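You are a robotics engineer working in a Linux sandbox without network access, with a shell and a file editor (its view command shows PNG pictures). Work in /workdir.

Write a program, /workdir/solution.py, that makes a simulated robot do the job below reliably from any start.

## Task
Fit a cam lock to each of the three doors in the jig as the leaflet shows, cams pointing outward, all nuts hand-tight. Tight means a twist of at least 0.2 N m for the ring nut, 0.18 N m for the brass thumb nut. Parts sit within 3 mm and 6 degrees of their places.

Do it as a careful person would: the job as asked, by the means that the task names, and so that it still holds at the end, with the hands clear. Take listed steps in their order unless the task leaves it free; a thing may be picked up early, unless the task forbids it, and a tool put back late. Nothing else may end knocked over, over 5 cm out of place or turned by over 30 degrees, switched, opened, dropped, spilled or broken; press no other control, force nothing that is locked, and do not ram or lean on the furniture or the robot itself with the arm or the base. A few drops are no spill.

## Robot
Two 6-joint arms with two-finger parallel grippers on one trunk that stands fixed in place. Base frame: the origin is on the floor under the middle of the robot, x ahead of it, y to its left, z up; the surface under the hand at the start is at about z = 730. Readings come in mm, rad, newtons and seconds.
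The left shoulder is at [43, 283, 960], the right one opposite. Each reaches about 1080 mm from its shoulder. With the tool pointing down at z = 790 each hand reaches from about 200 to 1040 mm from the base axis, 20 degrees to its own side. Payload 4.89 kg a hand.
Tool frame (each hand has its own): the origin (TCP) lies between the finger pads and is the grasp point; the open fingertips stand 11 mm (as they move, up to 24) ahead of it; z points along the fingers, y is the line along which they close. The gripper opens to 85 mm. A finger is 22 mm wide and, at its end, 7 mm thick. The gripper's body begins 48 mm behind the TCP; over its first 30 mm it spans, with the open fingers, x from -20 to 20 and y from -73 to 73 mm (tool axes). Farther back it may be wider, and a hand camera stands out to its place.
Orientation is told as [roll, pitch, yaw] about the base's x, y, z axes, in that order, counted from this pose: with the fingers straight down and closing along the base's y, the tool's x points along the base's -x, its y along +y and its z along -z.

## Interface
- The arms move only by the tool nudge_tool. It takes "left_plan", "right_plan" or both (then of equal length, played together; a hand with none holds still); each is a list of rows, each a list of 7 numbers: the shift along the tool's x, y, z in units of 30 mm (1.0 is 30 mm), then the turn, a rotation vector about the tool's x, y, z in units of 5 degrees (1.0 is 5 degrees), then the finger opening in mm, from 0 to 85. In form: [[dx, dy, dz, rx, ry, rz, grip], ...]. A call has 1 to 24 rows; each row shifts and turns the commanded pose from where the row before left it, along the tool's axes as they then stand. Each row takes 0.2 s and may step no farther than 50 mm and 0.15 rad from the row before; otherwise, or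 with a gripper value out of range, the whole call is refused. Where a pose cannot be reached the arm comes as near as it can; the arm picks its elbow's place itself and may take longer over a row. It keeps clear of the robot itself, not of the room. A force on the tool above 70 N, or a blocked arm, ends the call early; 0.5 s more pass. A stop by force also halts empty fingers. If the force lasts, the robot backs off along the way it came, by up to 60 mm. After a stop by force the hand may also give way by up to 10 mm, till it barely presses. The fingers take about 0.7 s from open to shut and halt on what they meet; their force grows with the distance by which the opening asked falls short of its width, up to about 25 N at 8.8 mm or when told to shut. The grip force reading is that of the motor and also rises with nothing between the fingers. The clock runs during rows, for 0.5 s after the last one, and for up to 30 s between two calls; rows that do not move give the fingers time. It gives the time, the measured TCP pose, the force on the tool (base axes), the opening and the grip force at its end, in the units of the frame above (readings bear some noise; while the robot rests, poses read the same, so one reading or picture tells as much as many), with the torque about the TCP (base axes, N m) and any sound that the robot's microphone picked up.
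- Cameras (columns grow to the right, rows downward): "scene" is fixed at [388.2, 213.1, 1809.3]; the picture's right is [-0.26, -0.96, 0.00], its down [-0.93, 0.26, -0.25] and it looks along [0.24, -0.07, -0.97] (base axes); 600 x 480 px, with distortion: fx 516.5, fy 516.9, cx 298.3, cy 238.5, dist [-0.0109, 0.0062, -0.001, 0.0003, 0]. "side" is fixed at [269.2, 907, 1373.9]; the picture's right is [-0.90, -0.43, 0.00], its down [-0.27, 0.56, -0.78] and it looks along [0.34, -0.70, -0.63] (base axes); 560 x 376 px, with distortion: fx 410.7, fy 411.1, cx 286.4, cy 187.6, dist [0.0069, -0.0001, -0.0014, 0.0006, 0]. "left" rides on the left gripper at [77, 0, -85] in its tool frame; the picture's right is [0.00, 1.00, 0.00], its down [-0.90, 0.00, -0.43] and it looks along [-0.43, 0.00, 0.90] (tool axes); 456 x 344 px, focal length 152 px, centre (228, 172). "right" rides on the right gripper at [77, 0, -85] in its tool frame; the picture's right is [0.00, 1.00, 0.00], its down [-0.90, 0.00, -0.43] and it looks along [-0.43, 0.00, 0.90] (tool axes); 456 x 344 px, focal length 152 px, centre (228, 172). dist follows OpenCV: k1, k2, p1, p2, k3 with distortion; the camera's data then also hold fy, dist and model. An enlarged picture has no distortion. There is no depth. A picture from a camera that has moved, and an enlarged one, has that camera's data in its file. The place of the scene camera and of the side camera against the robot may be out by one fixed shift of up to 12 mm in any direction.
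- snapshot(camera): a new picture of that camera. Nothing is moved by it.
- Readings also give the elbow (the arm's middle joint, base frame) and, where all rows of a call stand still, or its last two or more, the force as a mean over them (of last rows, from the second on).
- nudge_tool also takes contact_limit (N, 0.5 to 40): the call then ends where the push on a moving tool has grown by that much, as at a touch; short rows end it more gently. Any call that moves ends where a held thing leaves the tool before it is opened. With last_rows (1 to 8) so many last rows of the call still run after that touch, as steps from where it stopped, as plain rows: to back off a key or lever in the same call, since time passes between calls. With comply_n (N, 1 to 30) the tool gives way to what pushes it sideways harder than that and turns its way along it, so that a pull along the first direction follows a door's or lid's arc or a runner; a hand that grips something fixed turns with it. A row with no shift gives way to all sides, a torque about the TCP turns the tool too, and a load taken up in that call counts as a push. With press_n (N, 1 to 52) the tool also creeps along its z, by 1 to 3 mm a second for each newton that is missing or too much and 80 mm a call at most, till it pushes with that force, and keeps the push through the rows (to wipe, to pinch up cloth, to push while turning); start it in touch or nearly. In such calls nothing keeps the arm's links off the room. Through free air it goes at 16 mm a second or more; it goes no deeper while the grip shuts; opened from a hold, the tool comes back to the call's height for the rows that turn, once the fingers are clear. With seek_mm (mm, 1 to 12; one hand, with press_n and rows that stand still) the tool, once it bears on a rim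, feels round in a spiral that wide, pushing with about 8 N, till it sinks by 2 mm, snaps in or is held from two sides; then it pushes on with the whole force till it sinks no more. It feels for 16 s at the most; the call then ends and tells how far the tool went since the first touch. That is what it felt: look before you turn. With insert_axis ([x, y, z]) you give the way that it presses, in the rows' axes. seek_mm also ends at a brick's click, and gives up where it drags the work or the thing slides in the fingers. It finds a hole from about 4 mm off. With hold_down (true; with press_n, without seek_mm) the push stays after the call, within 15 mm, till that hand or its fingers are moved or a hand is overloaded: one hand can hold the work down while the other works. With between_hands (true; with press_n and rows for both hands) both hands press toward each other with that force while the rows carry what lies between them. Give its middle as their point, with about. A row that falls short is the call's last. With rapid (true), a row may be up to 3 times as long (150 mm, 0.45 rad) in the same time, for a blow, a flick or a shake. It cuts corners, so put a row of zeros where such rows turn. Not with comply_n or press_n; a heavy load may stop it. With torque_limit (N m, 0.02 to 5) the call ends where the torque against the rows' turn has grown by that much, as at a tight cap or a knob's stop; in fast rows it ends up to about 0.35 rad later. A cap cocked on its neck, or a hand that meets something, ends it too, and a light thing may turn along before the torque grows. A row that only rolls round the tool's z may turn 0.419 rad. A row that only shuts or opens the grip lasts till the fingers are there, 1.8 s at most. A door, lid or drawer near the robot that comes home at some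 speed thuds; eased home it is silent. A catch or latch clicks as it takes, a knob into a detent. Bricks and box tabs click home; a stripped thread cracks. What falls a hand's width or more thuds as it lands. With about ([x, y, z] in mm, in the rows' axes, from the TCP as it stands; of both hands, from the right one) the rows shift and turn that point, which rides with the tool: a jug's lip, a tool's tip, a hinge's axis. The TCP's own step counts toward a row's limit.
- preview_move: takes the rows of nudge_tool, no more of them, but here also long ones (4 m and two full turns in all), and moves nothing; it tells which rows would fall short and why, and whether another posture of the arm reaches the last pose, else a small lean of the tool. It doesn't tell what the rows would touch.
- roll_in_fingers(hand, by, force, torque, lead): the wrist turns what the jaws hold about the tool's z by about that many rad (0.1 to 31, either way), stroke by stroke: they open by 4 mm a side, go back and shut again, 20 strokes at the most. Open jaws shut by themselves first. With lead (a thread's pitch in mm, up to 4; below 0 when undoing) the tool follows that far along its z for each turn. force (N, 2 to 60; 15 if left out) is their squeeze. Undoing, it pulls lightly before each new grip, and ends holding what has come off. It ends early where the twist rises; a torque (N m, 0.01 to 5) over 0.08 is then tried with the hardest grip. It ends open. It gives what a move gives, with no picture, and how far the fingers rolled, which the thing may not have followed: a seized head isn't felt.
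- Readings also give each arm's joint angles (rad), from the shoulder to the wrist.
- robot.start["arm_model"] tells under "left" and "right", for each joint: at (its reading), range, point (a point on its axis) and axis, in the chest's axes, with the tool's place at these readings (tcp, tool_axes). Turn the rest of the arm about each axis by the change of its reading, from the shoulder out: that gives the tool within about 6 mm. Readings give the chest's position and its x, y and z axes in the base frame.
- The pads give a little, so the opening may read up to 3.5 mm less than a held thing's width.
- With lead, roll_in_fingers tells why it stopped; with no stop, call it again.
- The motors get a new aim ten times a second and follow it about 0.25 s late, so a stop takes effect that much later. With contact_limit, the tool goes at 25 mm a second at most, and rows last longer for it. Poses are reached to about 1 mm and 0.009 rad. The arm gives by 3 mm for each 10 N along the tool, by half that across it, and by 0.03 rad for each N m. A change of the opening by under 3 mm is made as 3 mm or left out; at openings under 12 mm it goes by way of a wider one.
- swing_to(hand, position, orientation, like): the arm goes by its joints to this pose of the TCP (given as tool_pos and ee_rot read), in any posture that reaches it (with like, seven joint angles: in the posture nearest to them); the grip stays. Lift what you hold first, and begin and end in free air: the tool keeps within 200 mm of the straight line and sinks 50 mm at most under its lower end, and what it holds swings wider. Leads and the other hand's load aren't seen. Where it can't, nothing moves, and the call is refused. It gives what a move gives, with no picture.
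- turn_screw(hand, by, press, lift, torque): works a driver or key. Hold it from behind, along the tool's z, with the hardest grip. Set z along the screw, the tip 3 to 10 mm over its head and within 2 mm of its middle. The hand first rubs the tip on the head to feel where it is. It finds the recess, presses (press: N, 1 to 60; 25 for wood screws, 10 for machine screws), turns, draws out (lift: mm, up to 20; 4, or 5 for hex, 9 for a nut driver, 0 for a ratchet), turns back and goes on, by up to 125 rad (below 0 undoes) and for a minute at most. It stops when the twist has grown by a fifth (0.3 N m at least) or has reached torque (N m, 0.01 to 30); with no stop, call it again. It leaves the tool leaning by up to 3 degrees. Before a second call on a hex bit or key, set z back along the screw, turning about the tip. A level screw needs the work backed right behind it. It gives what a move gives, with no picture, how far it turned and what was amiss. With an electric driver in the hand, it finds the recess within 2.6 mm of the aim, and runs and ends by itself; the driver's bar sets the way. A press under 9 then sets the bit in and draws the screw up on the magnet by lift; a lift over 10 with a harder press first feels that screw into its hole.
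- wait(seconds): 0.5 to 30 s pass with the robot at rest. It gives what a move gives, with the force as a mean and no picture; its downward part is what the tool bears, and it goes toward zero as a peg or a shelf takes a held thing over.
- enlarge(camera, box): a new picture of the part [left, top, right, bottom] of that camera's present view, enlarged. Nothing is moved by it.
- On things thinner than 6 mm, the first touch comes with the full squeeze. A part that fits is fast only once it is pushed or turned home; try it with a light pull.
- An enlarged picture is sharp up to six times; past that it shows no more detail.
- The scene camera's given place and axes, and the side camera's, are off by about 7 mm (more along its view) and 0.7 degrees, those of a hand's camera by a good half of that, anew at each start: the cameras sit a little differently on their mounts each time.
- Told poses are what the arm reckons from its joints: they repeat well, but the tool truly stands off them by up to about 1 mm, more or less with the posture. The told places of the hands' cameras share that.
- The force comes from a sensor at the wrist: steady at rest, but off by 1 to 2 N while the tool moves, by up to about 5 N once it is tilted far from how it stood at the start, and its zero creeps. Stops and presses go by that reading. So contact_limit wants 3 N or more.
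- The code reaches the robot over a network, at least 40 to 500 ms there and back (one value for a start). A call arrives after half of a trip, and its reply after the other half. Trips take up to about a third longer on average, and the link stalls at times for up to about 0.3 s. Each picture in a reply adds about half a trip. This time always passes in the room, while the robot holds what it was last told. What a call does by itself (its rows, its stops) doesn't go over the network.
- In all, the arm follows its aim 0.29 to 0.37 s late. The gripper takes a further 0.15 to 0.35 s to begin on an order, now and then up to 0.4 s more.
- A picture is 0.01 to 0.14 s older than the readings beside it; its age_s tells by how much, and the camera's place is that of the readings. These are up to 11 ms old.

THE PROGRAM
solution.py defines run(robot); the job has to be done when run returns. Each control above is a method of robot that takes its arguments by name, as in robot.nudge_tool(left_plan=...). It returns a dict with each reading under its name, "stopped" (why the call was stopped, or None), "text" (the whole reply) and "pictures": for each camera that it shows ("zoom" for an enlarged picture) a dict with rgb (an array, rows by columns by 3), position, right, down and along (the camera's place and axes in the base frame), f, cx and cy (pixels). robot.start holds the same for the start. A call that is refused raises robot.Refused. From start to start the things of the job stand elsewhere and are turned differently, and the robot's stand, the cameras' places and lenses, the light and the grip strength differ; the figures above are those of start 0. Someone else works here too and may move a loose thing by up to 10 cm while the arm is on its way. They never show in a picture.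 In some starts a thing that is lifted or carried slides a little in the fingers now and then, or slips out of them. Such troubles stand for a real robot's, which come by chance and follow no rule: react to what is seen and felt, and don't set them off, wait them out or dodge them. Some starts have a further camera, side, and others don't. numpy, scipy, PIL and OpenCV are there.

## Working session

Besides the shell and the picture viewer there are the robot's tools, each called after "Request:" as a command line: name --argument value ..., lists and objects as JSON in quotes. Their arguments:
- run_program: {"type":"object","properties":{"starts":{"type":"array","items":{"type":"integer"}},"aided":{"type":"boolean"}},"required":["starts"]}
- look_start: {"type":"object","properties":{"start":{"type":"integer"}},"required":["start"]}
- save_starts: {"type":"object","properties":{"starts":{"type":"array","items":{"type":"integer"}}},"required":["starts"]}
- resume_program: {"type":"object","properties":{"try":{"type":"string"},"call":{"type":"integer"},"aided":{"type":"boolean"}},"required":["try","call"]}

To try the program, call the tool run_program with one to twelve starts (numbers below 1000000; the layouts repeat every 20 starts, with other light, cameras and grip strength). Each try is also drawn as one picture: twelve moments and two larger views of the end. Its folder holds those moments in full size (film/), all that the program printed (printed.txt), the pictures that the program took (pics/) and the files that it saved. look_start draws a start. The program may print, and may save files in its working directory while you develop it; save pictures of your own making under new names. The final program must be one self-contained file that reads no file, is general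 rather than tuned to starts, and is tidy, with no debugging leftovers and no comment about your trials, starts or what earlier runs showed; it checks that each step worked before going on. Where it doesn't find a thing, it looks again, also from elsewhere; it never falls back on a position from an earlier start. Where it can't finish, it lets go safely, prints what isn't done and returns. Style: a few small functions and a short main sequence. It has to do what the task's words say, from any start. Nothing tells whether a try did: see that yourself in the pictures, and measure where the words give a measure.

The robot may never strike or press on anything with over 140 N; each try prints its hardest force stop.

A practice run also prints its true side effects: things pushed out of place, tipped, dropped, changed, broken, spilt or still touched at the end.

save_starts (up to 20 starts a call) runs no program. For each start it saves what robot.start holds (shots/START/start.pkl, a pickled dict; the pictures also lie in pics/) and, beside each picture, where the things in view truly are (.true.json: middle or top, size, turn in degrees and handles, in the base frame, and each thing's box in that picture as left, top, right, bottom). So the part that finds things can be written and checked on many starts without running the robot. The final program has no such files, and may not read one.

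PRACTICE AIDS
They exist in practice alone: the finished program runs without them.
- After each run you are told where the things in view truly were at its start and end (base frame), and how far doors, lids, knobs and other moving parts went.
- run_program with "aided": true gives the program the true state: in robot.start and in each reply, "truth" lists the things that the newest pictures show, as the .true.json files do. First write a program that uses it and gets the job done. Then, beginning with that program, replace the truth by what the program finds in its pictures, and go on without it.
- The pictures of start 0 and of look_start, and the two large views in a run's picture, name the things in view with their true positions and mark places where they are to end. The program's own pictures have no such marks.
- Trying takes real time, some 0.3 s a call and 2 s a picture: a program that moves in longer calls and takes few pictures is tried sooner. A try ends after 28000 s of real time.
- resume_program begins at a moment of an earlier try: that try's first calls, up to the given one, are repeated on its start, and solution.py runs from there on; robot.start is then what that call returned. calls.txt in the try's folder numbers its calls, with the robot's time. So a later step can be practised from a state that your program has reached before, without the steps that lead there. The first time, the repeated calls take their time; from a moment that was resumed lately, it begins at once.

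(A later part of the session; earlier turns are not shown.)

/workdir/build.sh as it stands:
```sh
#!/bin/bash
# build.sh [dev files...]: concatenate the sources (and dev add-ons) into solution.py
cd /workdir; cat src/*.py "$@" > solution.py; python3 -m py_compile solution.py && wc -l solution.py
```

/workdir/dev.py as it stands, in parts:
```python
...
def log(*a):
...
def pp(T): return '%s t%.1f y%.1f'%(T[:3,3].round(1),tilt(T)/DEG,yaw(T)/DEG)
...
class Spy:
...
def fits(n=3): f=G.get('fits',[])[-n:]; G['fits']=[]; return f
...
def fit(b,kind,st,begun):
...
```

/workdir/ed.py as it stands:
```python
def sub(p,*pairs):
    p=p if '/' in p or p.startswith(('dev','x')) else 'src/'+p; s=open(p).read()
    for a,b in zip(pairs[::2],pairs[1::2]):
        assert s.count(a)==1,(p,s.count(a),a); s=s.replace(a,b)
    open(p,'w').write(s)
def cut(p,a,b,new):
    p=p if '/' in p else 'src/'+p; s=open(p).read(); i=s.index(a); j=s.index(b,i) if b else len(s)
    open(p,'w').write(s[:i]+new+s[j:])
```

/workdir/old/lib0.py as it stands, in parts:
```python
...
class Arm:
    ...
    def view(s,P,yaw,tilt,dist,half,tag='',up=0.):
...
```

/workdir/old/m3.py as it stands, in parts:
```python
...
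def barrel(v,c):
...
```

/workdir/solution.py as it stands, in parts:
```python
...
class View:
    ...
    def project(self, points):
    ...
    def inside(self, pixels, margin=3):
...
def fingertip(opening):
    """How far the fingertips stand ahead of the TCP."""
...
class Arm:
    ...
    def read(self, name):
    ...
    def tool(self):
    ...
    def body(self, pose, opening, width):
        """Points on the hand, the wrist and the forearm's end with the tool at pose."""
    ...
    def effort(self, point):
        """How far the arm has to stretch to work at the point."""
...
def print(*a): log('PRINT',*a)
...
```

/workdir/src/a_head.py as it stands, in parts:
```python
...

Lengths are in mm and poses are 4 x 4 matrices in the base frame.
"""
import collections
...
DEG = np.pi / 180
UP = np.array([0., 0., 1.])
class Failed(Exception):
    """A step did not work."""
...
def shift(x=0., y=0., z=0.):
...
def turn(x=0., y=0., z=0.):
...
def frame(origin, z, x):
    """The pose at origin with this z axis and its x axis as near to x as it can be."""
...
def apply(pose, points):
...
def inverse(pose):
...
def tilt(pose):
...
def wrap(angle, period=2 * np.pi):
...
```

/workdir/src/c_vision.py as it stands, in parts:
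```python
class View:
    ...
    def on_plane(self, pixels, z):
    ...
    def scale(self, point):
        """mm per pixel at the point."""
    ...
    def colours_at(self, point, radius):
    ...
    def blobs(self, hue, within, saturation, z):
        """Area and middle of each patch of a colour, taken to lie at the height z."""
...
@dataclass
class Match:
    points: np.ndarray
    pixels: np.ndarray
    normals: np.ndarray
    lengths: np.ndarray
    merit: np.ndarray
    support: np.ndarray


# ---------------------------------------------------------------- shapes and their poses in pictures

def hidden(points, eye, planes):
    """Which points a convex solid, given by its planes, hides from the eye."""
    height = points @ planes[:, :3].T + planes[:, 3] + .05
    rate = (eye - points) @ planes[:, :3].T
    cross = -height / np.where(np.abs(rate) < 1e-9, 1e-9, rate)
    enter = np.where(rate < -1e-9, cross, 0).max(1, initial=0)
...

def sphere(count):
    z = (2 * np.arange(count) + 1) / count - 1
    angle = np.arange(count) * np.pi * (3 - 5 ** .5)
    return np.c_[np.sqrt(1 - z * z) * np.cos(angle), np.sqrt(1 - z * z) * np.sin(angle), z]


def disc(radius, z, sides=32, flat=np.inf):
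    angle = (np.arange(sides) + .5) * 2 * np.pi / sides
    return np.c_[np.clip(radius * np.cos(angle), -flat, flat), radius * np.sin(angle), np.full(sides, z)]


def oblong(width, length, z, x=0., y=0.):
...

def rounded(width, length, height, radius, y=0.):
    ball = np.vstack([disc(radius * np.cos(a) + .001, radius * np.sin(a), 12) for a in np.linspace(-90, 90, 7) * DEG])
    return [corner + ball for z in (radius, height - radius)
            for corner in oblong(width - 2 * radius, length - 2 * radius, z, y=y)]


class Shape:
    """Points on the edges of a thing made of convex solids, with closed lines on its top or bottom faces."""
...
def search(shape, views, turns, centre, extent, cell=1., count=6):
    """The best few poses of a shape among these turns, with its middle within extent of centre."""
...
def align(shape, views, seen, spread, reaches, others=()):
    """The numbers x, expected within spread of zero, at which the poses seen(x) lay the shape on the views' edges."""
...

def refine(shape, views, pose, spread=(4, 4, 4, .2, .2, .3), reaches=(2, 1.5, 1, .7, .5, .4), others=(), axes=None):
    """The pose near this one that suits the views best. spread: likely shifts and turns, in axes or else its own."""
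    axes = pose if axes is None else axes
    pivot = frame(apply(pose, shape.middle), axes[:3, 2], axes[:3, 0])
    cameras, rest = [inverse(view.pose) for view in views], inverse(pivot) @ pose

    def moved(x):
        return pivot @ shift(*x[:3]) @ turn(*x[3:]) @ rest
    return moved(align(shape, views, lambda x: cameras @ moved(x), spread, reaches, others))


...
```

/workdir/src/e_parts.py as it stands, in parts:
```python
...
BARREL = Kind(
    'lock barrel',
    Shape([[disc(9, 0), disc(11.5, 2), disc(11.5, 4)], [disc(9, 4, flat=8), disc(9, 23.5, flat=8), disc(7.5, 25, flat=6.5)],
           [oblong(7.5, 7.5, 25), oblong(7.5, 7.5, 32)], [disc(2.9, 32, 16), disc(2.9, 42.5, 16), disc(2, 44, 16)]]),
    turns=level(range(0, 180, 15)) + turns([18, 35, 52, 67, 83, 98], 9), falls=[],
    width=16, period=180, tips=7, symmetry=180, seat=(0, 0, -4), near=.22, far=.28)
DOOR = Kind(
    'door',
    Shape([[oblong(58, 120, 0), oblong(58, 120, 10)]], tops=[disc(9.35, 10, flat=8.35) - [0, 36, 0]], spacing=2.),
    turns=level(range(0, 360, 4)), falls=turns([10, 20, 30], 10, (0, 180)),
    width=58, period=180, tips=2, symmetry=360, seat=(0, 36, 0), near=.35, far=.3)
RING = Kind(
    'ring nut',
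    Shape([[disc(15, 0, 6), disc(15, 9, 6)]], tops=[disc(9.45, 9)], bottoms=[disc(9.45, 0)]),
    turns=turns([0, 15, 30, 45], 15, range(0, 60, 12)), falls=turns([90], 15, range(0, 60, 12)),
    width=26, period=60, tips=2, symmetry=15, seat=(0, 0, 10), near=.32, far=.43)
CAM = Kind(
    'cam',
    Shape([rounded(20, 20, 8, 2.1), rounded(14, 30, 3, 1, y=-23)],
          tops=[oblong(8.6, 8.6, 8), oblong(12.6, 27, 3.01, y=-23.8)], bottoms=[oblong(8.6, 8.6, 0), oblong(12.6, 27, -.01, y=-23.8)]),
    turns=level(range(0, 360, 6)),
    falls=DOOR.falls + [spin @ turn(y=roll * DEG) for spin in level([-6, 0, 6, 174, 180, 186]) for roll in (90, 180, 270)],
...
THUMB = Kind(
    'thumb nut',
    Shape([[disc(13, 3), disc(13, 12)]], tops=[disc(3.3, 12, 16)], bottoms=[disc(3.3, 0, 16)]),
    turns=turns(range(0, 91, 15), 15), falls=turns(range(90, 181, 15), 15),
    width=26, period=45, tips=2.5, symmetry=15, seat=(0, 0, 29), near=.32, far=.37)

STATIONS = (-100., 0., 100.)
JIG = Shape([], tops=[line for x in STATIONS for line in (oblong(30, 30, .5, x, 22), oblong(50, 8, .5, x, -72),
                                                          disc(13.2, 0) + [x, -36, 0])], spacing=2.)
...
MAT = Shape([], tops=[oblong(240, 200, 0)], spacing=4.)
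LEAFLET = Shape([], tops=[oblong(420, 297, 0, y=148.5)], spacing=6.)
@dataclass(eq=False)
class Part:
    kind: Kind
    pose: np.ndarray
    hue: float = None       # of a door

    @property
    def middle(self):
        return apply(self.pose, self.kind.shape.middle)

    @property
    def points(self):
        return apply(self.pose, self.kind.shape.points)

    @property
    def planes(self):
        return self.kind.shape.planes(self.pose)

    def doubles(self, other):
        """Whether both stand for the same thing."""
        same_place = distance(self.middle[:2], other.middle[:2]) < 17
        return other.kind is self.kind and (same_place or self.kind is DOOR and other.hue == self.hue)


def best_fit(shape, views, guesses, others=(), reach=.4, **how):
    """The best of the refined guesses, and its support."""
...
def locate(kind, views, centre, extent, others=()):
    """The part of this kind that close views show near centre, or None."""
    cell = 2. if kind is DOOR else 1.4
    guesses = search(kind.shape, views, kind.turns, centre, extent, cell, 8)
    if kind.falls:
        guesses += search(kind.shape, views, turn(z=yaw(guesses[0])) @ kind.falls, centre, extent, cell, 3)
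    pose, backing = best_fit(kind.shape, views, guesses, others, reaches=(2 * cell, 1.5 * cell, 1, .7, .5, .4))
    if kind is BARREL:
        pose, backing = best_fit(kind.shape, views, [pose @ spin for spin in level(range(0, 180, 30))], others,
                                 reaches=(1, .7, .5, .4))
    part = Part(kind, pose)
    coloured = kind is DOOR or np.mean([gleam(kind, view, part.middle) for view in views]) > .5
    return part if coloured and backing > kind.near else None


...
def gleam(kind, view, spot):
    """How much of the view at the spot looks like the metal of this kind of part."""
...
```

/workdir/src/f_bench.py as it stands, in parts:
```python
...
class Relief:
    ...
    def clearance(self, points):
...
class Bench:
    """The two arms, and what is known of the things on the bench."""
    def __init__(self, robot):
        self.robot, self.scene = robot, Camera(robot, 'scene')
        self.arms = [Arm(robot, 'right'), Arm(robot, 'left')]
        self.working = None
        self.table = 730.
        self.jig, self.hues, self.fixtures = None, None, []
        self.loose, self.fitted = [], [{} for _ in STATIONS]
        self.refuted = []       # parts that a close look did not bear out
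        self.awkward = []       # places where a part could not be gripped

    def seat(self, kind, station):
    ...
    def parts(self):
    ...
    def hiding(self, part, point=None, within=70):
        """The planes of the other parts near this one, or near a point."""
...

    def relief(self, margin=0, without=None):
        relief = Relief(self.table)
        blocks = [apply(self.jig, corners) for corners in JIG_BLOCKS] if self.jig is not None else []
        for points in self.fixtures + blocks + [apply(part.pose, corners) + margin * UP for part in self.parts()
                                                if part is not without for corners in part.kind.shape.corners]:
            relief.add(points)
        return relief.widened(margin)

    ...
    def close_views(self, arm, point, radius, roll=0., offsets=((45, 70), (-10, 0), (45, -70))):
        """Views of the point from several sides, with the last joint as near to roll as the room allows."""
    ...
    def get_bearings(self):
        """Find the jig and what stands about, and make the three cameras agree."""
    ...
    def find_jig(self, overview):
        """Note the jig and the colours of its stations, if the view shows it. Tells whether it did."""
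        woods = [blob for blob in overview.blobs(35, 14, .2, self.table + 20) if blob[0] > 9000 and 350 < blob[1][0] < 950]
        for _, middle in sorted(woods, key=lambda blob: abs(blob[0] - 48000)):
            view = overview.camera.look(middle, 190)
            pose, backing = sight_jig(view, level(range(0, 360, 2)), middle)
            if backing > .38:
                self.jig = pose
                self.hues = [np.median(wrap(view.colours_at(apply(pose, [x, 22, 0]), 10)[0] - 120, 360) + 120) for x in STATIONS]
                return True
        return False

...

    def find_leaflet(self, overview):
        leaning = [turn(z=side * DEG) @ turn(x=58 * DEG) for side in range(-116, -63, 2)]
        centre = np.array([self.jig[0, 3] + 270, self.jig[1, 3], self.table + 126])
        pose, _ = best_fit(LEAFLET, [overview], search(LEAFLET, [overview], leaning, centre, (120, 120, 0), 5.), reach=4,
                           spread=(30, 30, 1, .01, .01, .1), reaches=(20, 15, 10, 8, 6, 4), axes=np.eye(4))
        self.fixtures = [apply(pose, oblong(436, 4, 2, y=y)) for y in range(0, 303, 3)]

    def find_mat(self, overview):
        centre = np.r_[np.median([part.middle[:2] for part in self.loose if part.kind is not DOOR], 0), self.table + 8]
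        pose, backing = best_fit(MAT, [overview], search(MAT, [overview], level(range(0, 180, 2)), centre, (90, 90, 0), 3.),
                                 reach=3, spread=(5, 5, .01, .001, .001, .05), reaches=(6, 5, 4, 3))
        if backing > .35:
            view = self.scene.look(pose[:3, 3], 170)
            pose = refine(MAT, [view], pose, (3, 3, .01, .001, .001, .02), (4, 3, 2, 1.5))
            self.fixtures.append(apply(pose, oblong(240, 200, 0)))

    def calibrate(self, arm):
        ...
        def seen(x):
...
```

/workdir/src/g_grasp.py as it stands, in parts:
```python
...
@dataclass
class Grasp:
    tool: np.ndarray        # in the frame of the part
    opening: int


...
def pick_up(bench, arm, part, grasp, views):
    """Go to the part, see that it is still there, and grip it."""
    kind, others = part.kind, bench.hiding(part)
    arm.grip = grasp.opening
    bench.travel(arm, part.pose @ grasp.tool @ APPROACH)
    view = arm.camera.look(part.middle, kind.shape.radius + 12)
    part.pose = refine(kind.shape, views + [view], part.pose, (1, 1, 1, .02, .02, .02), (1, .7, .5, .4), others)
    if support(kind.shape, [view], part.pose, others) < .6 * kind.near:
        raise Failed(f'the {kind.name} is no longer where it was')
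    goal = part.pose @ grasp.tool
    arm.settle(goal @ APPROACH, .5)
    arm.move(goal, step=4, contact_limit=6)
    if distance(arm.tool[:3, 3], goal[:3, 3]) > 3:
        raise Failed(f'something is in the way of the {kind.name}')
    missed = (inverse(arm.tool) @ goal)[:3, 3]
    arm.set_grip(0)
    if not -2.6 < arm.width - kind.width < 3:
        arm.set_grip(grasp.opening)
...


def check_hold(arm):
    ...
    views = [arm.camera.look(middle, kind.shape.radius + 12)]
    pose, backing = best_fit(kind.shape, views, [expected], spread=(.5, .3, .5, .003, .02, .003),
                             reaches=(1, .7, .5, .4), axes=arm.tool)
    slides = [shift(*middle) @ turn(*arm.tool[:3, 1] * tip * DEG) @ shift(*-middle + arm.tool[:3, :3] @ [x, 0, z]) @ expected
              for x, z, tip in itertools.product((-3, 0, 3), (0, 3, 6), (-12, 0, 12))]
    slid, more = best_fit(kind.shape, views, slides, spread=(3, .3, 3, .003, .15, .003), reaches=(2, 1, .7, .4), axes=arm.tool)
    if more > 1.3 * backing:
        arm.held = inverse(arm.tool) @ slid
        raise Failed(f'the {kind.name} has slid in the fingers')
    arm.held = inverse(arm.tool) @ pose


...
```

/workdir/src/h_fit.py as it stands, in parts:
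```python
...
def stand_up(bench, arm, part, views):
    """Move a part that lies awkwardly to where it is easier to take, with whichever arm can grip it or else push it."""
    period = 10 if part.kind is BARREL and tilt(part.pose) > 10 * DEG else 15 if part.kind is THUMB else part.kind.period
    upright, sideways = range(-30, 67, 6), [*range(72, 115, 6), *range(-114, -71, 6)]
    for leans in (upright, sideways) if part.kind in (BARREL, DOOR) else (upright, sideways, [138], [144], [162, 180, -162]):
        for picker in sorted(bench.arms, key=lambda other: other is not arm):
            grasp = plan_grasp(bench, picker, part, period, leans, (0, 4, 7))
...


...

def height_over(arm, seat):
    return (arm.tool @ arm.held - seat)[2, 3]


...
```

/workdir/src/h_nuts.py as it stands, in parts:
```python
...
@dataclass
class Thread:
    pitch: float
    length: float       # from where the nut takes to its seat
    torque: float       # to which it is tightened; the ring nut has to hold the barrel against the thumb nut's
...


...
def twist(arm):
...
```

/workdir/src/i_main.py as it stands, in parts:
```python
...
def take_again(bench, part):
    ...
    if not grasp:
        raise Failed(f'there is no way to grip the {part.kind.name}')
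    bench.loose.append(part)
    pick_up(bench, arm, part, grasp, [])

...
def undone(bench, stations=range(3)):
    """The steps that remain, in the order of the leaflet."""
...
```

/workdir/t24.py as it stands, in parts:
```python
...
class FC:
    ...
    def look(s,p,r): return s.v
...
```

View /workdir/tmp/a.png

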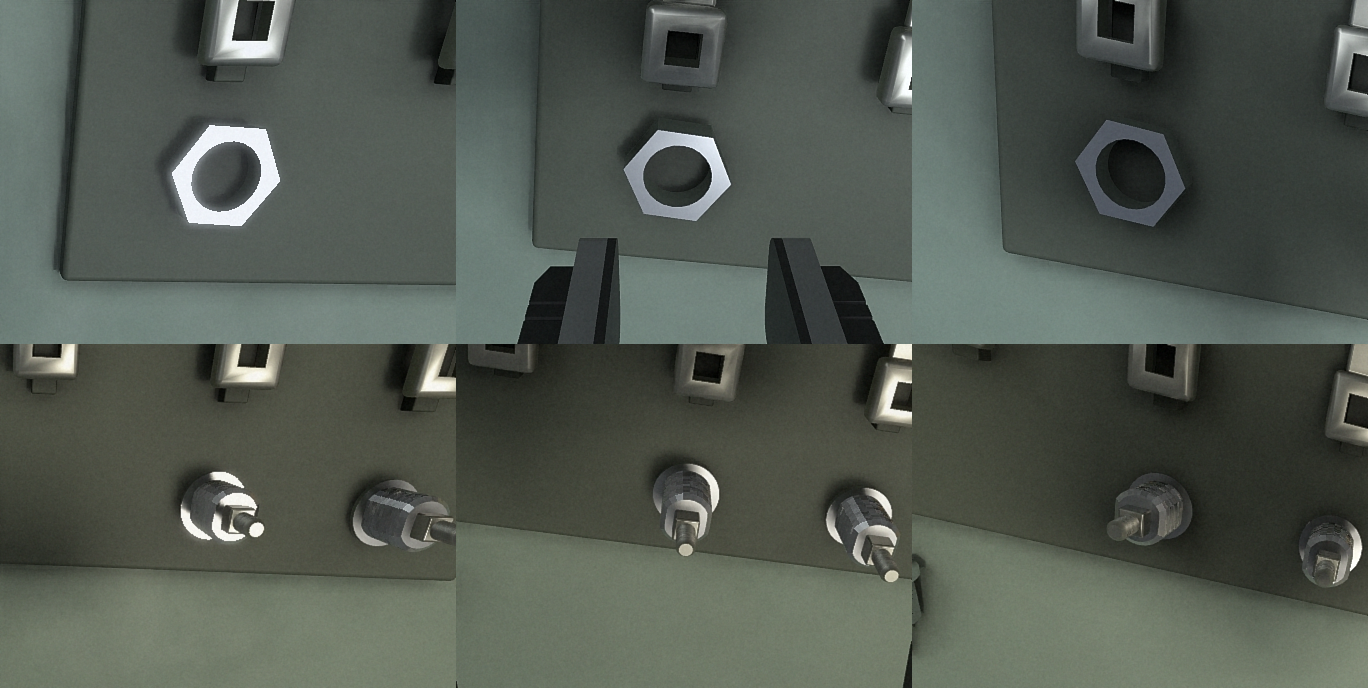

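```bash
cd /workdir && python3 - <<'E'
from ed import *
sub('src/e_parts.py','''    coloured = kind is DOOR or np.mean([gleam(kind, view, part.middle) for view in views]) > .5
    return part if coloured and backing > kind.near else None
''','''    gleams = [gleam(kind, view, part.middle) for view in views if view.inside(view.project(part.middle))]
    return part if backing > kind.near and (kind is DOOR or sum(gleams) >= len(gleams) / 2) else None
''')
E
./build.sh; awk 'length>120{print FILENAME":"FNR": "length}' src/*.py | wc -l; awk 'length>120{print FILENAME":"FNR": "$0}' src/*.py; python3 -m pyflakes solution.py 2>&1 | head; python3 - <<'E'
import ast,re
s=open('/workdir/solution.py').read(); t=ast.parse(s)
for n in ast.walk(t):
    if isinstance(n,(ast.FunctionDef,ast.ClassDef)):
        c=len(re.findall(r'\b%s\b'%n.name,s))
        if c<2: print('unused',n.name)
        if isinstance(n,ast.FunctionDef) and n.end_lineno-n.lineno>21: print('long',n.name,n.end_lineno-n.lineno+1)
print(sum(isinstance(n,ast.FunctionDef) for n in ast.walk(t)))
E
```

```text
1559 solution.py
32
src/c_vision.py:67:         peak = offsets[1:-1] + np.diff(offsets)[0] * (after - before) / np.maximum(4 * at - 2 * before - 2 * after, 1e-6)
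src/c_vision.py:122:         return [(area * self.scale(point) ** 2, point) for area, point in zip(stats[1:, 4], self.on_plane(middles[1:], z))]
src/c_vision.py:231:             row += answer[offsets[:, 1] - low[1], offsets[:, 0] - low[0]] / np.sqrt(weights.sum() + lengths[~keep].sum())
src/e_parts.py:33:     Shape([[disc(9, 0), disc(11.5, 2), disc(11.5, 4)], [disc(9, 4, flat=8), disc(9, 23.5, flat=8), disc(7.5, 25, flat=6.5)],
src/e_parts.py:50:           tops=[oblong(8.6, 8.6, 8), oblong(12.6, 27, 3.01, y=-23.8)], bottoms=[oblong(8.6, 8.6, 0), oblong(12.6, 27, -.01, y=-23.8)]),
src/e_parts.py:52:     falls=DOOR.falls + [spin @ turn(y=roll * DEG) for spin in level([-6, 0, 6, 174, 180, 186]) for roll in (90, 180, 270)],
src/e_parts.py:123:     return np.sum([(np.abs(hues - 45) < 15) & (saturations > .5), saturations < .3, brightness > .85], 1) / max(len(hues), 1)
src/e_parts.py:139:         pose, backing = best_fit(kind.shape, [view], [guess], reach=.6, spread=(3, 3, 3, .1, .1, .3), reaches=(2.5, 2, 1.5, 1, .7))
src/e_parts.py:150:     """By how much a barrel's square is turned from this pose: the turn at which its top edges run most crisply along it."""
src/f_bench.py:136:         self.fixtures += [apply(part.pose, oblong(120, 170, 0)) for part in self.loose if part.kind is DOOR]     # their rack
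src/f_bench.py:147:         woods = [blob for blob in overview.blobs(35, 14, .2, self.table + 20) if blob[0] > 9000 and 350 < blob[1][0] < 950]
src/f_bench.py:153:                 self.hues = [np.median(wrap(view.colours_at(apply(pose, [x, 22, 0]), 10)[0] - 120, 360) + 120) for x in STATIONS]
src/f_bench.py:172:         pose, _ = best_fit(LEAFLET, [overview], search(LEAFLET, [overview], leaning, centre, (120, 120, 0), 5.), reach=4,
src/f_bench.py:178:         pose, backing = best_fit(MAT, [overview], search(MAT, [overview], level(range(0, 180, 2)), centre, (90, 90, 0), 3.),
src/f_bench.py:208:         x = align(JIG, views, seen, (5, 5, 5, .01, .01, .01, 9, 9, 9, .03), (12, 10, 8, 7, 6, 5, 4, 3, 2, 1.5, 1, .7, .5, .4))
src/f_bench.py:250:         return [kind for kind in (DOOR, THUMB, RING, CAM, BARREL) if sum(part.kind is kind for part in self.parts()) < 3]
src/g_grasp.py:38:         if all(reliefs[margin].clearance(arm.body(part.pose @ grasp.tool @ shift(z=-back), grasp.opening, kind.width)) > .7
src/g_grasp.py:76:     slides = [shift(*middle) @ turn(*arm.tool[:3, 1] * tip * DEG) @ shift(*-middle + arm.tool[:3, :3] @ [x, 0, z]) @ expected
src/g_grasp.py:78:     slid, more = best_fit(kind.shape, views, slides, spread=(3, .3, 3, .003, .15, .003), reaches=(2, 1, .7, .4), axes=arm.tool)
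src/g_grasp.py:106:         ways = [side @ turn(y=-98 * DEG) @ spin for side in level(range(0, 360, 30)) for spin in level(range(0, 360, 6))]
src/g_grasp.py:109:     tip = np.clip(lean - 36 * DEG, 0, 0 if kind in (BARREL, DOOR) else 60 * DEG)        # a flat part settles on its foot
src/g_grasp.py:167:         for pose in sorted(line @ shift(z=-fingertip(0)) @ level(range(0, 360, 90)), key=lambda pose: abs(arm.roll(pose))):
src/h_fit.py:20:         return (3 * max(arm.effort(seat) - 760, 0) + max(arm.effort(part.middle) - 750, 0) + 20 * (arm is not bench.working)
src/h_fit.py:30:     period = 10 if part.kind is BARREL and tilt(part.pose) > 10 * DEG else 15 if part.kind is THUMB else part.kind.period
src/h_fit.py:32:     for leans in (upright, sideways) if part.kind in (BARREL, DOOR) else (upright, sideways, [138], [144], [162, 180, -162]):
src/h_fit.py:78:     views = bench.close_views(arm, pocket[:3, 3] + (10 if on_jig else 30) * UP, 62 if on_jig else 30, roll, ((35, 65), (35, -65)))
src/h_fit.py:81:         jig = refine(JIG, views, jig, (1, 1, 1, .001, .001, .002), (2, 1.5, 1, .7, .5, .4), bench.hiding(None, pocket[:3, 3], 150))
src/h_fit.py:86:     barrel.pose, backing = best_fit(BARREL.shape, views, [barrel.pose], bench.hiding(barrel), spread=(1, 1, .5, .01, .01, .05),
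src/h_nuts.py:23:     """Open the fingers, turn them by whole flats to just over this roll and shut them at centre. Gives the idle twist."""
src/h_nuts.py:35:     """Turn the gripped nut, stroke by stroke, down what is left of its thread, till it meets its seat with the TCP at end."""
src/h_nuts.py:54:     pose, _ = best_fit(BARREL.shape, views, guesses, others, spread=(1, 1, .3, .003, .003, .1), reaches=(2, 1.5, 1, .7, .5, .4))
src/i_main.py:112:         print(f'Stopped: {trouble}. Not done:', ', '.join(f'{kind.name} {station + 1}' for kind, station in undone(bench)))
python3.13: No module named pyflakes
long search 31
long put_down 30
long match 24
long calibrate 28
long scan 23
161
```

```bash
cd /workdir && cp -r src src_031 && python3 - <<'E'
from ed import *
sub('src/a_head.py','''Lengths are in mm and poses are 4 x 4 matrices in the base frame.
''','''The steps are: lock barrels into the jig, each door onto the station of its colour, ring nuts, cams, thumb nuts.
Things are found by laying the edges of their shapes on those in the pictures: first from afar with the scene
camera, then closely with a hand camera. The main sequence is at the end of the file.

Lengths are in mm and poses are 4 x 4 matrices in the base frame.
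''')
sub('src/c_vision.py','''        peak = offsets[1:-1] + np.diff(offsets)[0] * (after - before) / np.maximum(4 * at - 2 * before - 2 * after, 1e-6)
''','''        bend = np.maximum(4 * at - 2 * before - 2 * after, 1e-6)
        peak = offsets[1:-1] + np.diff(offsets)[0] * (after - before) / bend
''',
'''        return [(area * self.scale(point) ** 2, point) for area, point in zip(stats[1:, 4], self.on_plane(middles[1:], z))]
''','''        points = self.on_plane(middles[1:], z)
        return [(area * self.scale(point) ** 2, point) for area, point in zip(stats[1:, 4], points)]
''',
'''            row += answer[offsets[:, 1] - low[1], offsets[:, 0] - low[0]] / np.sqrt(weights.sum() + lengths[~keep].sum())
''','''            row += answer[tuple((offsets - low).T[::-1])] / np.sqrt(weights.sum() + lengths[~keep].sum())
''',
'''def refine(shape, views, pose, spread=(4, 4, 4, .2, .2, .3), reaches=(2, 1.5, 1, .7, .5, .4), others=(), axes=None):
''','''def refine(shape, views, pose, spread=(4, 4, 4, .2, .2, .3), reaches=NEAR, others=(), axes=None):
''',
'''# ---------------------------------------------------------------- shapes and their poses in pictures

''','''# ---------------------------------------------------------------- shapes and their poses in pictures

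CLOSE = (1, .7, .5, .4)         # how far from a shape's edges those of a picture are sought, round by round
NEAR = (2, 1.5, *CLOSE)


''',
'''class Match:
    points''','''class Match:
    """Points of a shape, each with the edge in a picture that suits it and how well it does."""
    points''',
'''def sphere(count):
''','''def sphere(count):
    """Points spread evenly over the unit sphere."""
''',
'''def disc(radius, z, sides=32, flat=np.inf):
''','''def disc(radius, z, sides=32, flat=np.inf):
    """The corners of a level polygon, cut off at x = -flat and flat."""
''',
'''def rounded(width, length, height, radius, y=0.):
''','''def rounded(width, length, height, radius, y=0.):
    """The corners of a block with rounded edges."""
''')
sub('src/e_parts.py','''    Shape([[disc(9, 0), disc(11.5, 2), disc(11.5, 4)], [disc(9, 4, flat=8), disc(9, 23.5, flat=8), disc(7.5, 25, flat=6.5)],
           [oblong(7.5, 7.5, 25), oblong(7.5, 7.5, 32)], [disc(2.9, 32, 16), disc(2.9, 42.5, 16), disc(2, 44, 16)]]),
''','''    Shape([[disc(9, 0), disc(11.5, 2), disc(11.5, 4)],                                  # flange
           [disc(9, 4, flat=8), disc(9, 23.5, flat=8), disc(7.5, 25, flat=6.5)],        # thread with two flats
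           [oblong(7.5, 7.5, 25), oblong(7.5, 7.5, 32)],                                # square
           [disc(2.9, 32, 16), disc(2.9, 42.5, 16), disc(2, 44, 16)]]),                 # stud
''',
'''          tops=[oblong(8.6, 8.6, 8), oblong(12.6, 27, 3.01, y=-23.8)], bottoms=[oblong(8.6, 8.6, 0), oblong(12.6, 27, -.01, y=-23.8)]),
''','''          tops=[oblong(8.6, 8.6, 8), oblong(12.6, 27, 3.01, y=-23.8)],
          bottoms=[oblong(8.6, 8.6, 0), oblong(12.6, 27, -.01, y=-23.8)]),
''',
'''    falls=DOOR.falls + [spin @ turn(y=roll * DEG) for spin in level([-6, 0, 6, 174, 180, 186]) for roll in (90, 180, 270)],
''','''    falls=DOOR.falls + [spin @ turn(y=roll * DEG) for spin in level([-6, 0, 6, 174, 180, 186])
                        for roll in (90, 180, 270)],
''',
'''    return np.sum([(np.abs(hues - 45) < 15) & (saturations > .5), saturations < .3, brightness > .85], 1) / max(len(hues), 1)
''','''    brass = (np.abs(hues - 45) < 15) & (saturations > .5)
    return np.sum([brass, saturations < .3, brightness > .85], 1) / max(len(hues), 1)
''',
'''        pose, backing = best_fit(kind.shape, [view], [guess], reach=.6, spread=(3, 3, 3, .1, .1, .3), reaches=(2.5, 2, 1.5, 1, .7))
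''','''        pose, backing = best_fit(kind.shape, [view], [guess], reach=.6,
                                 spread=(3, 3, 3, .1, .1, .3), reaches=(2.5, 2, 1.5, 1, .7))
''',
'''    """By how much a barrel's square is turned from this pose: the turn at which its top edges run most crisply along it."""
''','''    """By how much a barrel's square is turned from this pose: the turn at which its top edges are crispest."""
''',
'''    pose, backing = best_fit(kind.shape, views, guesses, others, reaches=(2 * cell, 1.5 * cell, 1, .7, .5, .4))
    if kind is BARREL:
        pose, backing = best_fit(kind.shape, views, [pose @ spin for spin in level(range(0, 180, 30))], others,
                                 reaches=(1, .7, .5, .4))
''','''    pose, backing = best_fit(kind.shape, views, guesses, others, reaches=(2 * cell, 1.5 * cell, *CLOSE))
    if kind is BARREL:
        pose, backing = best_fit(kind.shape, views, pose @ level(range(0, 180, 30)), others, reaches=CLOSE)
''',
'''STATIONS = (-100., 0., 100.)
''','''STATIONS = (-100., 0., 100.)        # along the jig's x; its -y is outward
''',
'''class Part:
    kind''','''class Part:
    """One part on the bench."""
    kind''')
sub('src/f_bench.py','''        self.fixtures += [apply(part.pose, oblong(120, 170, 0)) for part in self.loose if part.kind is DOOR]     # their rack
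        self.find_mat(overview)
''','''        rack = [apply(part.pose, oblong(120, 170, 0)) for part in self.loose if part.kind is DOOR]
        self.fixtures += rack + self.find_mat(overview)
''',
'''        woods = [blob for blob in overview.blobs(35, 14, .2, self.table + 20) if blob[0] > 9000 and 350 < blob[1][0] < 950]
''','''        woods = [(area, middle) for area, middle in overview.blobs(35, 14, .2, self.table + 20)
                 if area > 9000 and 350 < middle[0] < 950]
''',
'''                self.jig = pose
                self.hues = [np.median(wrap(view.colours_at(apply(pose, [x, 22, 0]), 10)[0] - 120, 360) + 120) for x in STATIONS]
''','''                patches = [view.colours_at(apply(pose, [x, 22, 0]), 10)[0] for x in STATIONS]
                self.jig, self.hues = pose, [np.median(wrap(hues - 120, 360) + 120) for hues in patches]
''',
'''    def find_leaflet(self, overview):
''','''    def find_leaflet(self, overview):
        """Note the leaflet, which leans behind the jig, as a thing to keep clear of."""
''',
'''        pose, _ = best_fit(LEAFLET, [overview], search(LEAFLET, [overview], leaning, centre, (120, 120, 0), 5.), reach=4,
                           spread=(30, 30, 1, .01, .01, .1), reaches=(20, 15, 10, 8, 6, 4), axes=np.eye(4))
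''','''        guesses = search(LEAFLET, [overview], leaning, centre, (120, 120, 0), 5.)
        pose, _ = best_fit(LEAFLET, [overview], guesses, reach=4,
                           spread=(30, 30, 1, .01, .01, .1), reaches=(20, 15, 10, 8, 6, 4), axes=np.eye(4))
''',
'''        centre = np.r_[np.median([part.middle[:2] for part in self.loose if part.kind is not DOOR], 0), self.table + 8]
        pose, backing = best_fit(MAT, [overview], search(MAT, [overview], level(range(0, 180, 2)), centre, (90, 90, 0), 3.),
                                 reach=3, spread=(5, 5, .01, .001, .001, .05), reaches=(6, 5, 4, 3))
        if backing > .35:
            view = self.scene.look(pose[:3, 3], 170)
            pose = refine(MAT, [view], pose, (3, 3, .01, .001, .001, .02), (4, 3, 2, 1.5))
            self.fixtures.append(apply(pose, oblong(240, 200, 0)))
''','''        """The outline of the mat under the small parts, in a list that is empty if it is not seen."""
        small = [part.middle[:2] for part in self.loose if part.kind is not DOOR]
        if not small:
            return []
        centre = np.r_[np.median(small, 0), self.table + 8]
        guesses = search(MAT, [overview], level(range(0, 180, 2)), centre, (90, 90, 0), 3.)
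        pose, backing = best_fit(MAT, [overview], guesses, reach=3,
                                 spread=(5, 5, .01, .001, .001, .05), reaches=(6, 5, 4, 3))
        if backing <= .35:
            return []
        view = self.scene.look(pose[:3, 3], 170)
        return [apply(refine(MAT, [view], pose, (3, 3, .01, .001, .001, .02), (4, 3, 2, 1.5)), oblong(240, 200, 0))]
''',
'''        x = align(JIG, views, seen, (5, 5, 5, .01, .01, .01, 9, 9, 9, .03), (12, 10, 8, 7, 6, 5, 4, 3, 2, 1.5, 1, .7, .5, .4))
''','''        x = align(JIG, views, seen, (5, 5, 5, .01, .01, .01, 9, 9, 9, .03), (12, 10, 8, 7, 6, 5, 4, 3, *NEAR))
''',
'''        return [kind for kind in (DOOR, THUMB, RING, CAM, BARREL) if sum(part.kind is kind for part in self.parts()) < 3]
''','''        """The kinds of which not all three parts are known."""
        counts = collections.Counter(part.kind for part in self.parts())
        return [kind for kind in (DOOR, THUMB, RING, CAM, BARREL) if counts[kind] < 3]
''',
'''        self.working = None
        self.table = 730.
        self.jig, self.hues, self.fixtures = None, None, []
        self.loose, self.fitted = [], [{} for _ in STATIONS]
''','''        self.working = None     # the arm that is over the bench
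        self.table = 730.
        self.jig, self.hues = None, None
        self.fixtures = []      # outlines of the leaflet, the doors' rack and the mat
        self.loose, self.fitted = [], [{} for _ in STATIONS]
''',
'''    def relief(self, margin=0, without=None):
''','''    def relief(self, margin=0, without=None):
        """The relief of all that is known, but for one part, widened by a margin."""
''')
sub('src/g_grasp.py','''        if all(reliefs[margin].clearance(arm.body(part.pose @ grasp.tool @ shift(z=-back), grasp.opening, kind.width)) > .7
               for back in (0, 8, 17, 26, 35)):
''','''        way_in = (part.pose @ grasp.tool @ shift(z=-back) for back in (0, 8, 17, 26, 35))
        if all(reliefs[margin].clearance(arm.body(pose, grasp.opening, kind.width)) > .7 for pose in way_in):
''',
'''(1, 1, 1, .02, .02, .02), (1, .7, .5, .4), others)''','''(1, 1, 1, .02, .02, .02), CLOSE, others)''',
'''    pose, backing = best_fit(kind.shape, views, [expected], spread=(.5, .3, .5, .003, .02, .003),
                             reaches=(1, .7, .5, .4), axes=arm.tool)
    slides = [shift(*middle) @ turn(*arm.tool[:3, 1] * tip * DEG) @ shift(*-middle + arm.tool[:3, :3] @ [x, 0, z]) @ expected
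              for x, z, tip in itertools.product((-3, 0, 3), (0, 3, 6), (-12, 0, 12))]
    slid, more = best_fit(kind.shape, views, slides, spread=(3, .3, 3, .003, .15, .003), reaches=(2, 1, .7, .4), axes=arm.tool)
''','''    pose, backing = best_fit(kind.shape, views, [expected], spread=(.5, .3, .5, .003, .02, .003),
                             reaches=CLOSE, axes=arm.tool)
    pivot = frame(middle, arm.tool[:3, 2], arm.tool[:3, 0])
    slides = [pivot @ turn(y=tip * DEG) @ shift(x, 0, z) @ inverse(pivot) @ expected
              for x, z, tip in itertools.product((-3, 0, 3), (0, 3, 6), (-12, 0, 12))]
    slid, more = best_fit(kind.shape, views, slides, spread=(3, .3, 3, .003, .15, .003),
                          reaches=(2, 1, .7, .4), axes=arm.tool)
''',
'''        ways = [side @ turn(y=-98 * DEG) @ spin for side in level(range(0, 360, 30)) for spin in level(range(0, 360, 6))]
''','''        ways = [side @ turn(y=-98 * DEG) @ spin
                for side in level(range(0, 360, 30)) for spin in level(range(0, 360, 6))]
''',
'''    tip = np.clip(lean - 36 * DEG, 0, 0 if kind in (BARREL, DOOR) else 60 * DEG)        # a flat part settles on its foot
''','''    tip = np.clip(lean - 36 * DEG, 0, 0 if kind in (BARREL, DOOR) else 60 * DEG)    # a flat part settles on its foot
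''',
'''        for pose in sorted(line @ shift(z=-fingertip(0)) @ level(range(0, 360, 90)), key=lambda pose: abs(arm.roll(pose))):
''','''        poses = line @ shift(z=-fingertip(0)) @ level(range(0, 360, 90))
        for pose in sorted(poses, key=lambda pose: abs(arm.roll(pose))):
''',
'''class Grasp:
''','''class Grasp:
    """A tool pose on a part, and the opening with which the fingers come to it."""
''')
sub('src/h_fit.py','''        return (3 * max(arm.effort(seat) - 760, 0) + max(arm.effort(part.middle) - 750, 0) + 20 * (arm is not bench.working)
                + 20 * (tilt(part.pose) > .4) + arm.effort(part.middle) / 100
''','''        return (3 * max(arm.effort(seat) - 760, 0) + max(arm.effort(part.middle) - 750, 0)
                + 20 * (arm is not bench.working) + 20 * (tilt(part.pose) > .4) + arm.effort(part.middle) / 100
''',
'''    """Move a part that lies awkwardly to where it is easier to take, with whichever arm can grip it or else push it."""
    period = 10 if part.kind is BARREL and tilt(part.pose) > 10 * DEG else 15 if part.kind is THUMB else part.kind.period
    upright, sideways = range(-30, 67, 6), [*range(72, 115, 6), *range(-114, -71, 6)]
    for leans in (upright, sideways) if part.kind in (BARREL, DOOR) else (upright, sideways, [138], [144], [162, 180, -162]):
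''','''    """Move a part that lies awkwardly to where it is easier to take, with whichever arm can grip or else push it."""
    kind = part.kind
    period = 10 if kind is BARREL and tilt(part.pose) > 10 * DEG else 15 if kind is THUMB else kind.period
    upright, sideways = range(-30, 67, 6), [*range(72, 115, 6), *range(-114, -71, 6)]
    overturned = [] if kind in (BARREL, DOOR) else [[138], [144], [162, 180, -162]]
    for leans in upright, sideways, *overturned:
''',
'''    raise Failed(f'there is no way to grip the {part.kind.name}')
''','''    raise Failed(f'there is no way to grip the {kind.name}')
''',
'''    views = bench.close_views(arm, pocket[:3, 3] + (10 if on_jig else 30) * UP, 62 if on_jig else 30, roll, ((35, 65), (35, -65)))
''','''    height, radius = (10, 62) if on_jig else (30, 30)
    views = bench.close_views(arm, pocket[:3, 3] + height * UP, radius, roll, ((35, 65), (35, -65)))
''',
'''        jig = refine(JIG, views, jig, (1, 1, 1, .001, .001, .002), (2, 1.5, 1, .7, .5, .4), bench.hiding(None, pocket[:3, 3], 150))
''','''        jig = refine(JIG, views, jig, (1, 1, 1, .001, .001, .002), others=bench.hiding(None, pocket[:3, 3], 150))
''',
'''    barrel.pose, backing = best_fit(BARREL.shape, views, [barrel.pose], bench.hiding(barrel), spread=(1, 1, .5, .01, .01, .05),
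                                    reaches=(2, 1.5, 1, .7, .5, .4))
''','''    barrel.pose, backing = best_fit(BARREL.shape, views, [barrel.pose], bench.hiding(barrel),
                                    spread=(1, 1, .5, .01, .01, .05))
''',
'''def height_over(arm, seat):
''','''def height_over(arm, seat):
    """How far the held part is above its seat."""
''')
sub('src/h_nuts.py','''    """Open the fingers, turn them by whole flats to just over this roll and shut them at centre. Gives the idle twist."""
''','''    """Open the fingers, turn by whole flats to just over this roll and shut them at centre. Gives the idle twist."""
''',
'''    """Turn the gripped nut, stroke by stroke, down what is left of its thread, till it meets its seat with the TCP at end."""
''','''    """Turn the gripped nut, stroke by stroke, down what is left of its thread. On its seat the TCP is at end."""
''',
'''spread=(1, 1, .3, .003, .003, .1), reaches=(2, 1.5, 1, .7, .5, .4))''','''spread=(1, 1, .3, .003, .003, .1))''',
'''class Thread:
''','''class Thread:
    """A nut's thread, and how the nut is tightened."""
''')
sub('src/i_main.py','''        print(f'Stopped: {trouble}. Not done:', ', '.join(f'{kind.name} {station + 1}' for kind, station in undone(bench)))
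''','''        left = ', '.join(f'{kind.name} {station + 1}' for kind, station in undone(bench))
        print(f'Stopped: {trouble}. Not done: {left or "clearing the hands"}.')
''')
E
./build.sh; awk 'length>120{print FILENAME":"FNR": "$0}' src/*.py; python3 -c "import solution"; sed -n 1,14p solution.py; cat build.sh; cat t24.py
```

```text
1602 solution.py
"""Fit a cam lock to each of the three doors in the jig, in the order of the leaflet.

The steps are: lock barrels into the jig, each door onto the station of its colour, ring nuts, cams, thumb nuts.
Things are found by laying the edges of their shapes on those in the pictures: first from afar with the scene
camera, then closely with a hand camera. The main sequence is at the end of the file.

Lengths are in mm and poses are 4 x 4 matrices in the base frame.
"""
import collections
import contextlib
import copy
import functools
import itertools
from dataclasses import dataclass
#!/bin/bash
# build.sh [dev files...]: concatenate the sources (and dev add-ons) into solution.py
cd /workdir; cat src/*.py "$@" > solution.py; python3 -m py_compile solution.py && wc -l solution.py
# offline survey (scene pass only) on saved scan views
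from vw import *
import os,io
os.chdir('/workdir/tmp')
SRC=open('/workdir/dev.py').read()
exec(SRC[SRC.index('KINDS='):SRC.index('def save_state')]); os.chdir('/workdir')
NAME={'lock barrel':'barrel','door':'pigeon'}
class FC:
    def __init__(s,v): s.v=v
    def look(s,p,r): return s.v
def groups(E):
    G=[];last=-9
    for e in E:
        if e['by']=='scan' and e['cam']=='scene':
            if e['call']>last+1: G.append([])
            G[-1].append(e); last=e['call']
    return G
def bench_at(d,call):
    S=sorted((int(f.split('_')[-1][:-4]),f) for f in glob.glob(d+'/state_*.pkl'))
    if not S: return None
    prev=[f for c,f in S if c<=call]; st=pickle.load(open(prev[-1] if prev else S[0][1],'rb'))
    b=Bench.__new__(Bench); b.jig,b.hues,b.table=st['jig'],st['hues'],st['table']; b.fixtures=st['fixtures'] if prev else st['fixtures'][:101]
    b.loose=[upk(t) for t in st['loose'] if t[0]=='door']; b.fitted=[{KINDS[t[0]]:upk(t) for t in s} for s in st['fitted']]; b.refuted=[]; b.awkward=[]; b.arms=[Arm(type('R',(),dict(start=st['start'])),s) for s in ('right','left')]
    return b
def true_of(G):
    T={}
    for e in G:
        for t in e['truth'] or []: T[(t['name'],tuple(t['centre']))]=t
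    return list(T.values())
def is_true(p,T):
    return any(NAME.get(p.kind.name,p.kind.name) in t['name'] and distance(t['centre'][:2],p.middle[:2])<12 for t in T)
def what(p,T):
    t=min(T,key=lambda t:distance(t['centre'][:2],p.middle[:2])); return '%s@%.0f'%(t['name'],distance(t['centre'][:2],p.middle[:2]))
if __name__=='__main__':
  for d in sorted(glob.glob('runs/02[239]_*'))[int(sys.argv[1])::2]:
    E=load_views(d+'/views.pkl'); seen=set()
    for G in groups(E):
        b=bench_at(d,G[0]['call'])
        if b is None: continue
        T=true_of(G); key=tuple(sorted((t['name'],tuple(t['centre'])) for t in T if t['centre'][1]<0))
        if key in seen: continue
        seen.add(key); t0=time.time(); D=[]; n=0
        for e in G:
            if set(b.missing())-{DOOR}: D+=b.scan(FC(mk(e)),e['point']); n+=1
        bad=['%s %s t%.0f=%s'%(p.kind.name,p.middle[:2].round(),tilt(p.pose)/DEG,what(p,T)) for p in b.loose if p.kind is not DOOR and not is_true(p,T)]
        miss=[k for k in b.missing() if k is not DOOR]
        D=[(c,p) for c,p in sorted(D,key=lambda f:-f[0]) if p.kind in miss and all(distance(p.middle,o.middle)>=18 for o in b.parts())]
        print(d[5:],G[0]['call'],'tiles %d/%d %.0fs'%(n,len(G),time.time()-t0),'BAD',bad,'miss',[k.name for k in miss],['%s%.2f%s'%(p.kind.name[0],c,'*' if is_true(p,T) else '') for c,p in D[:8]],flush=True)
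    del E
```

```bash
cd /workdir && cat > x7.py <<'E'
def run(robot):
    G['start']={k:v for k,v in robot.start.items() if k!='truth'}
    b=Bench(Spy(robot)); fj=b.find_jig
    def find_jig(view):
        r=view.camera is not b.scene and fj(view); log('find_jig',view.camera.name,r,fits(3),b.jig is not None and pp(b.jig),b.hues); return r
    b.find_jig=find_jig
    try:
        b.get_bearings(); log('jig',pp(b.jig),len(b.fixtures))
        fit(b,BARREL,1,None)
    except Exception: log(traceback.format_exc())
E
./build.sh dev.py x7.py
```

```text
1702 solution.py
```

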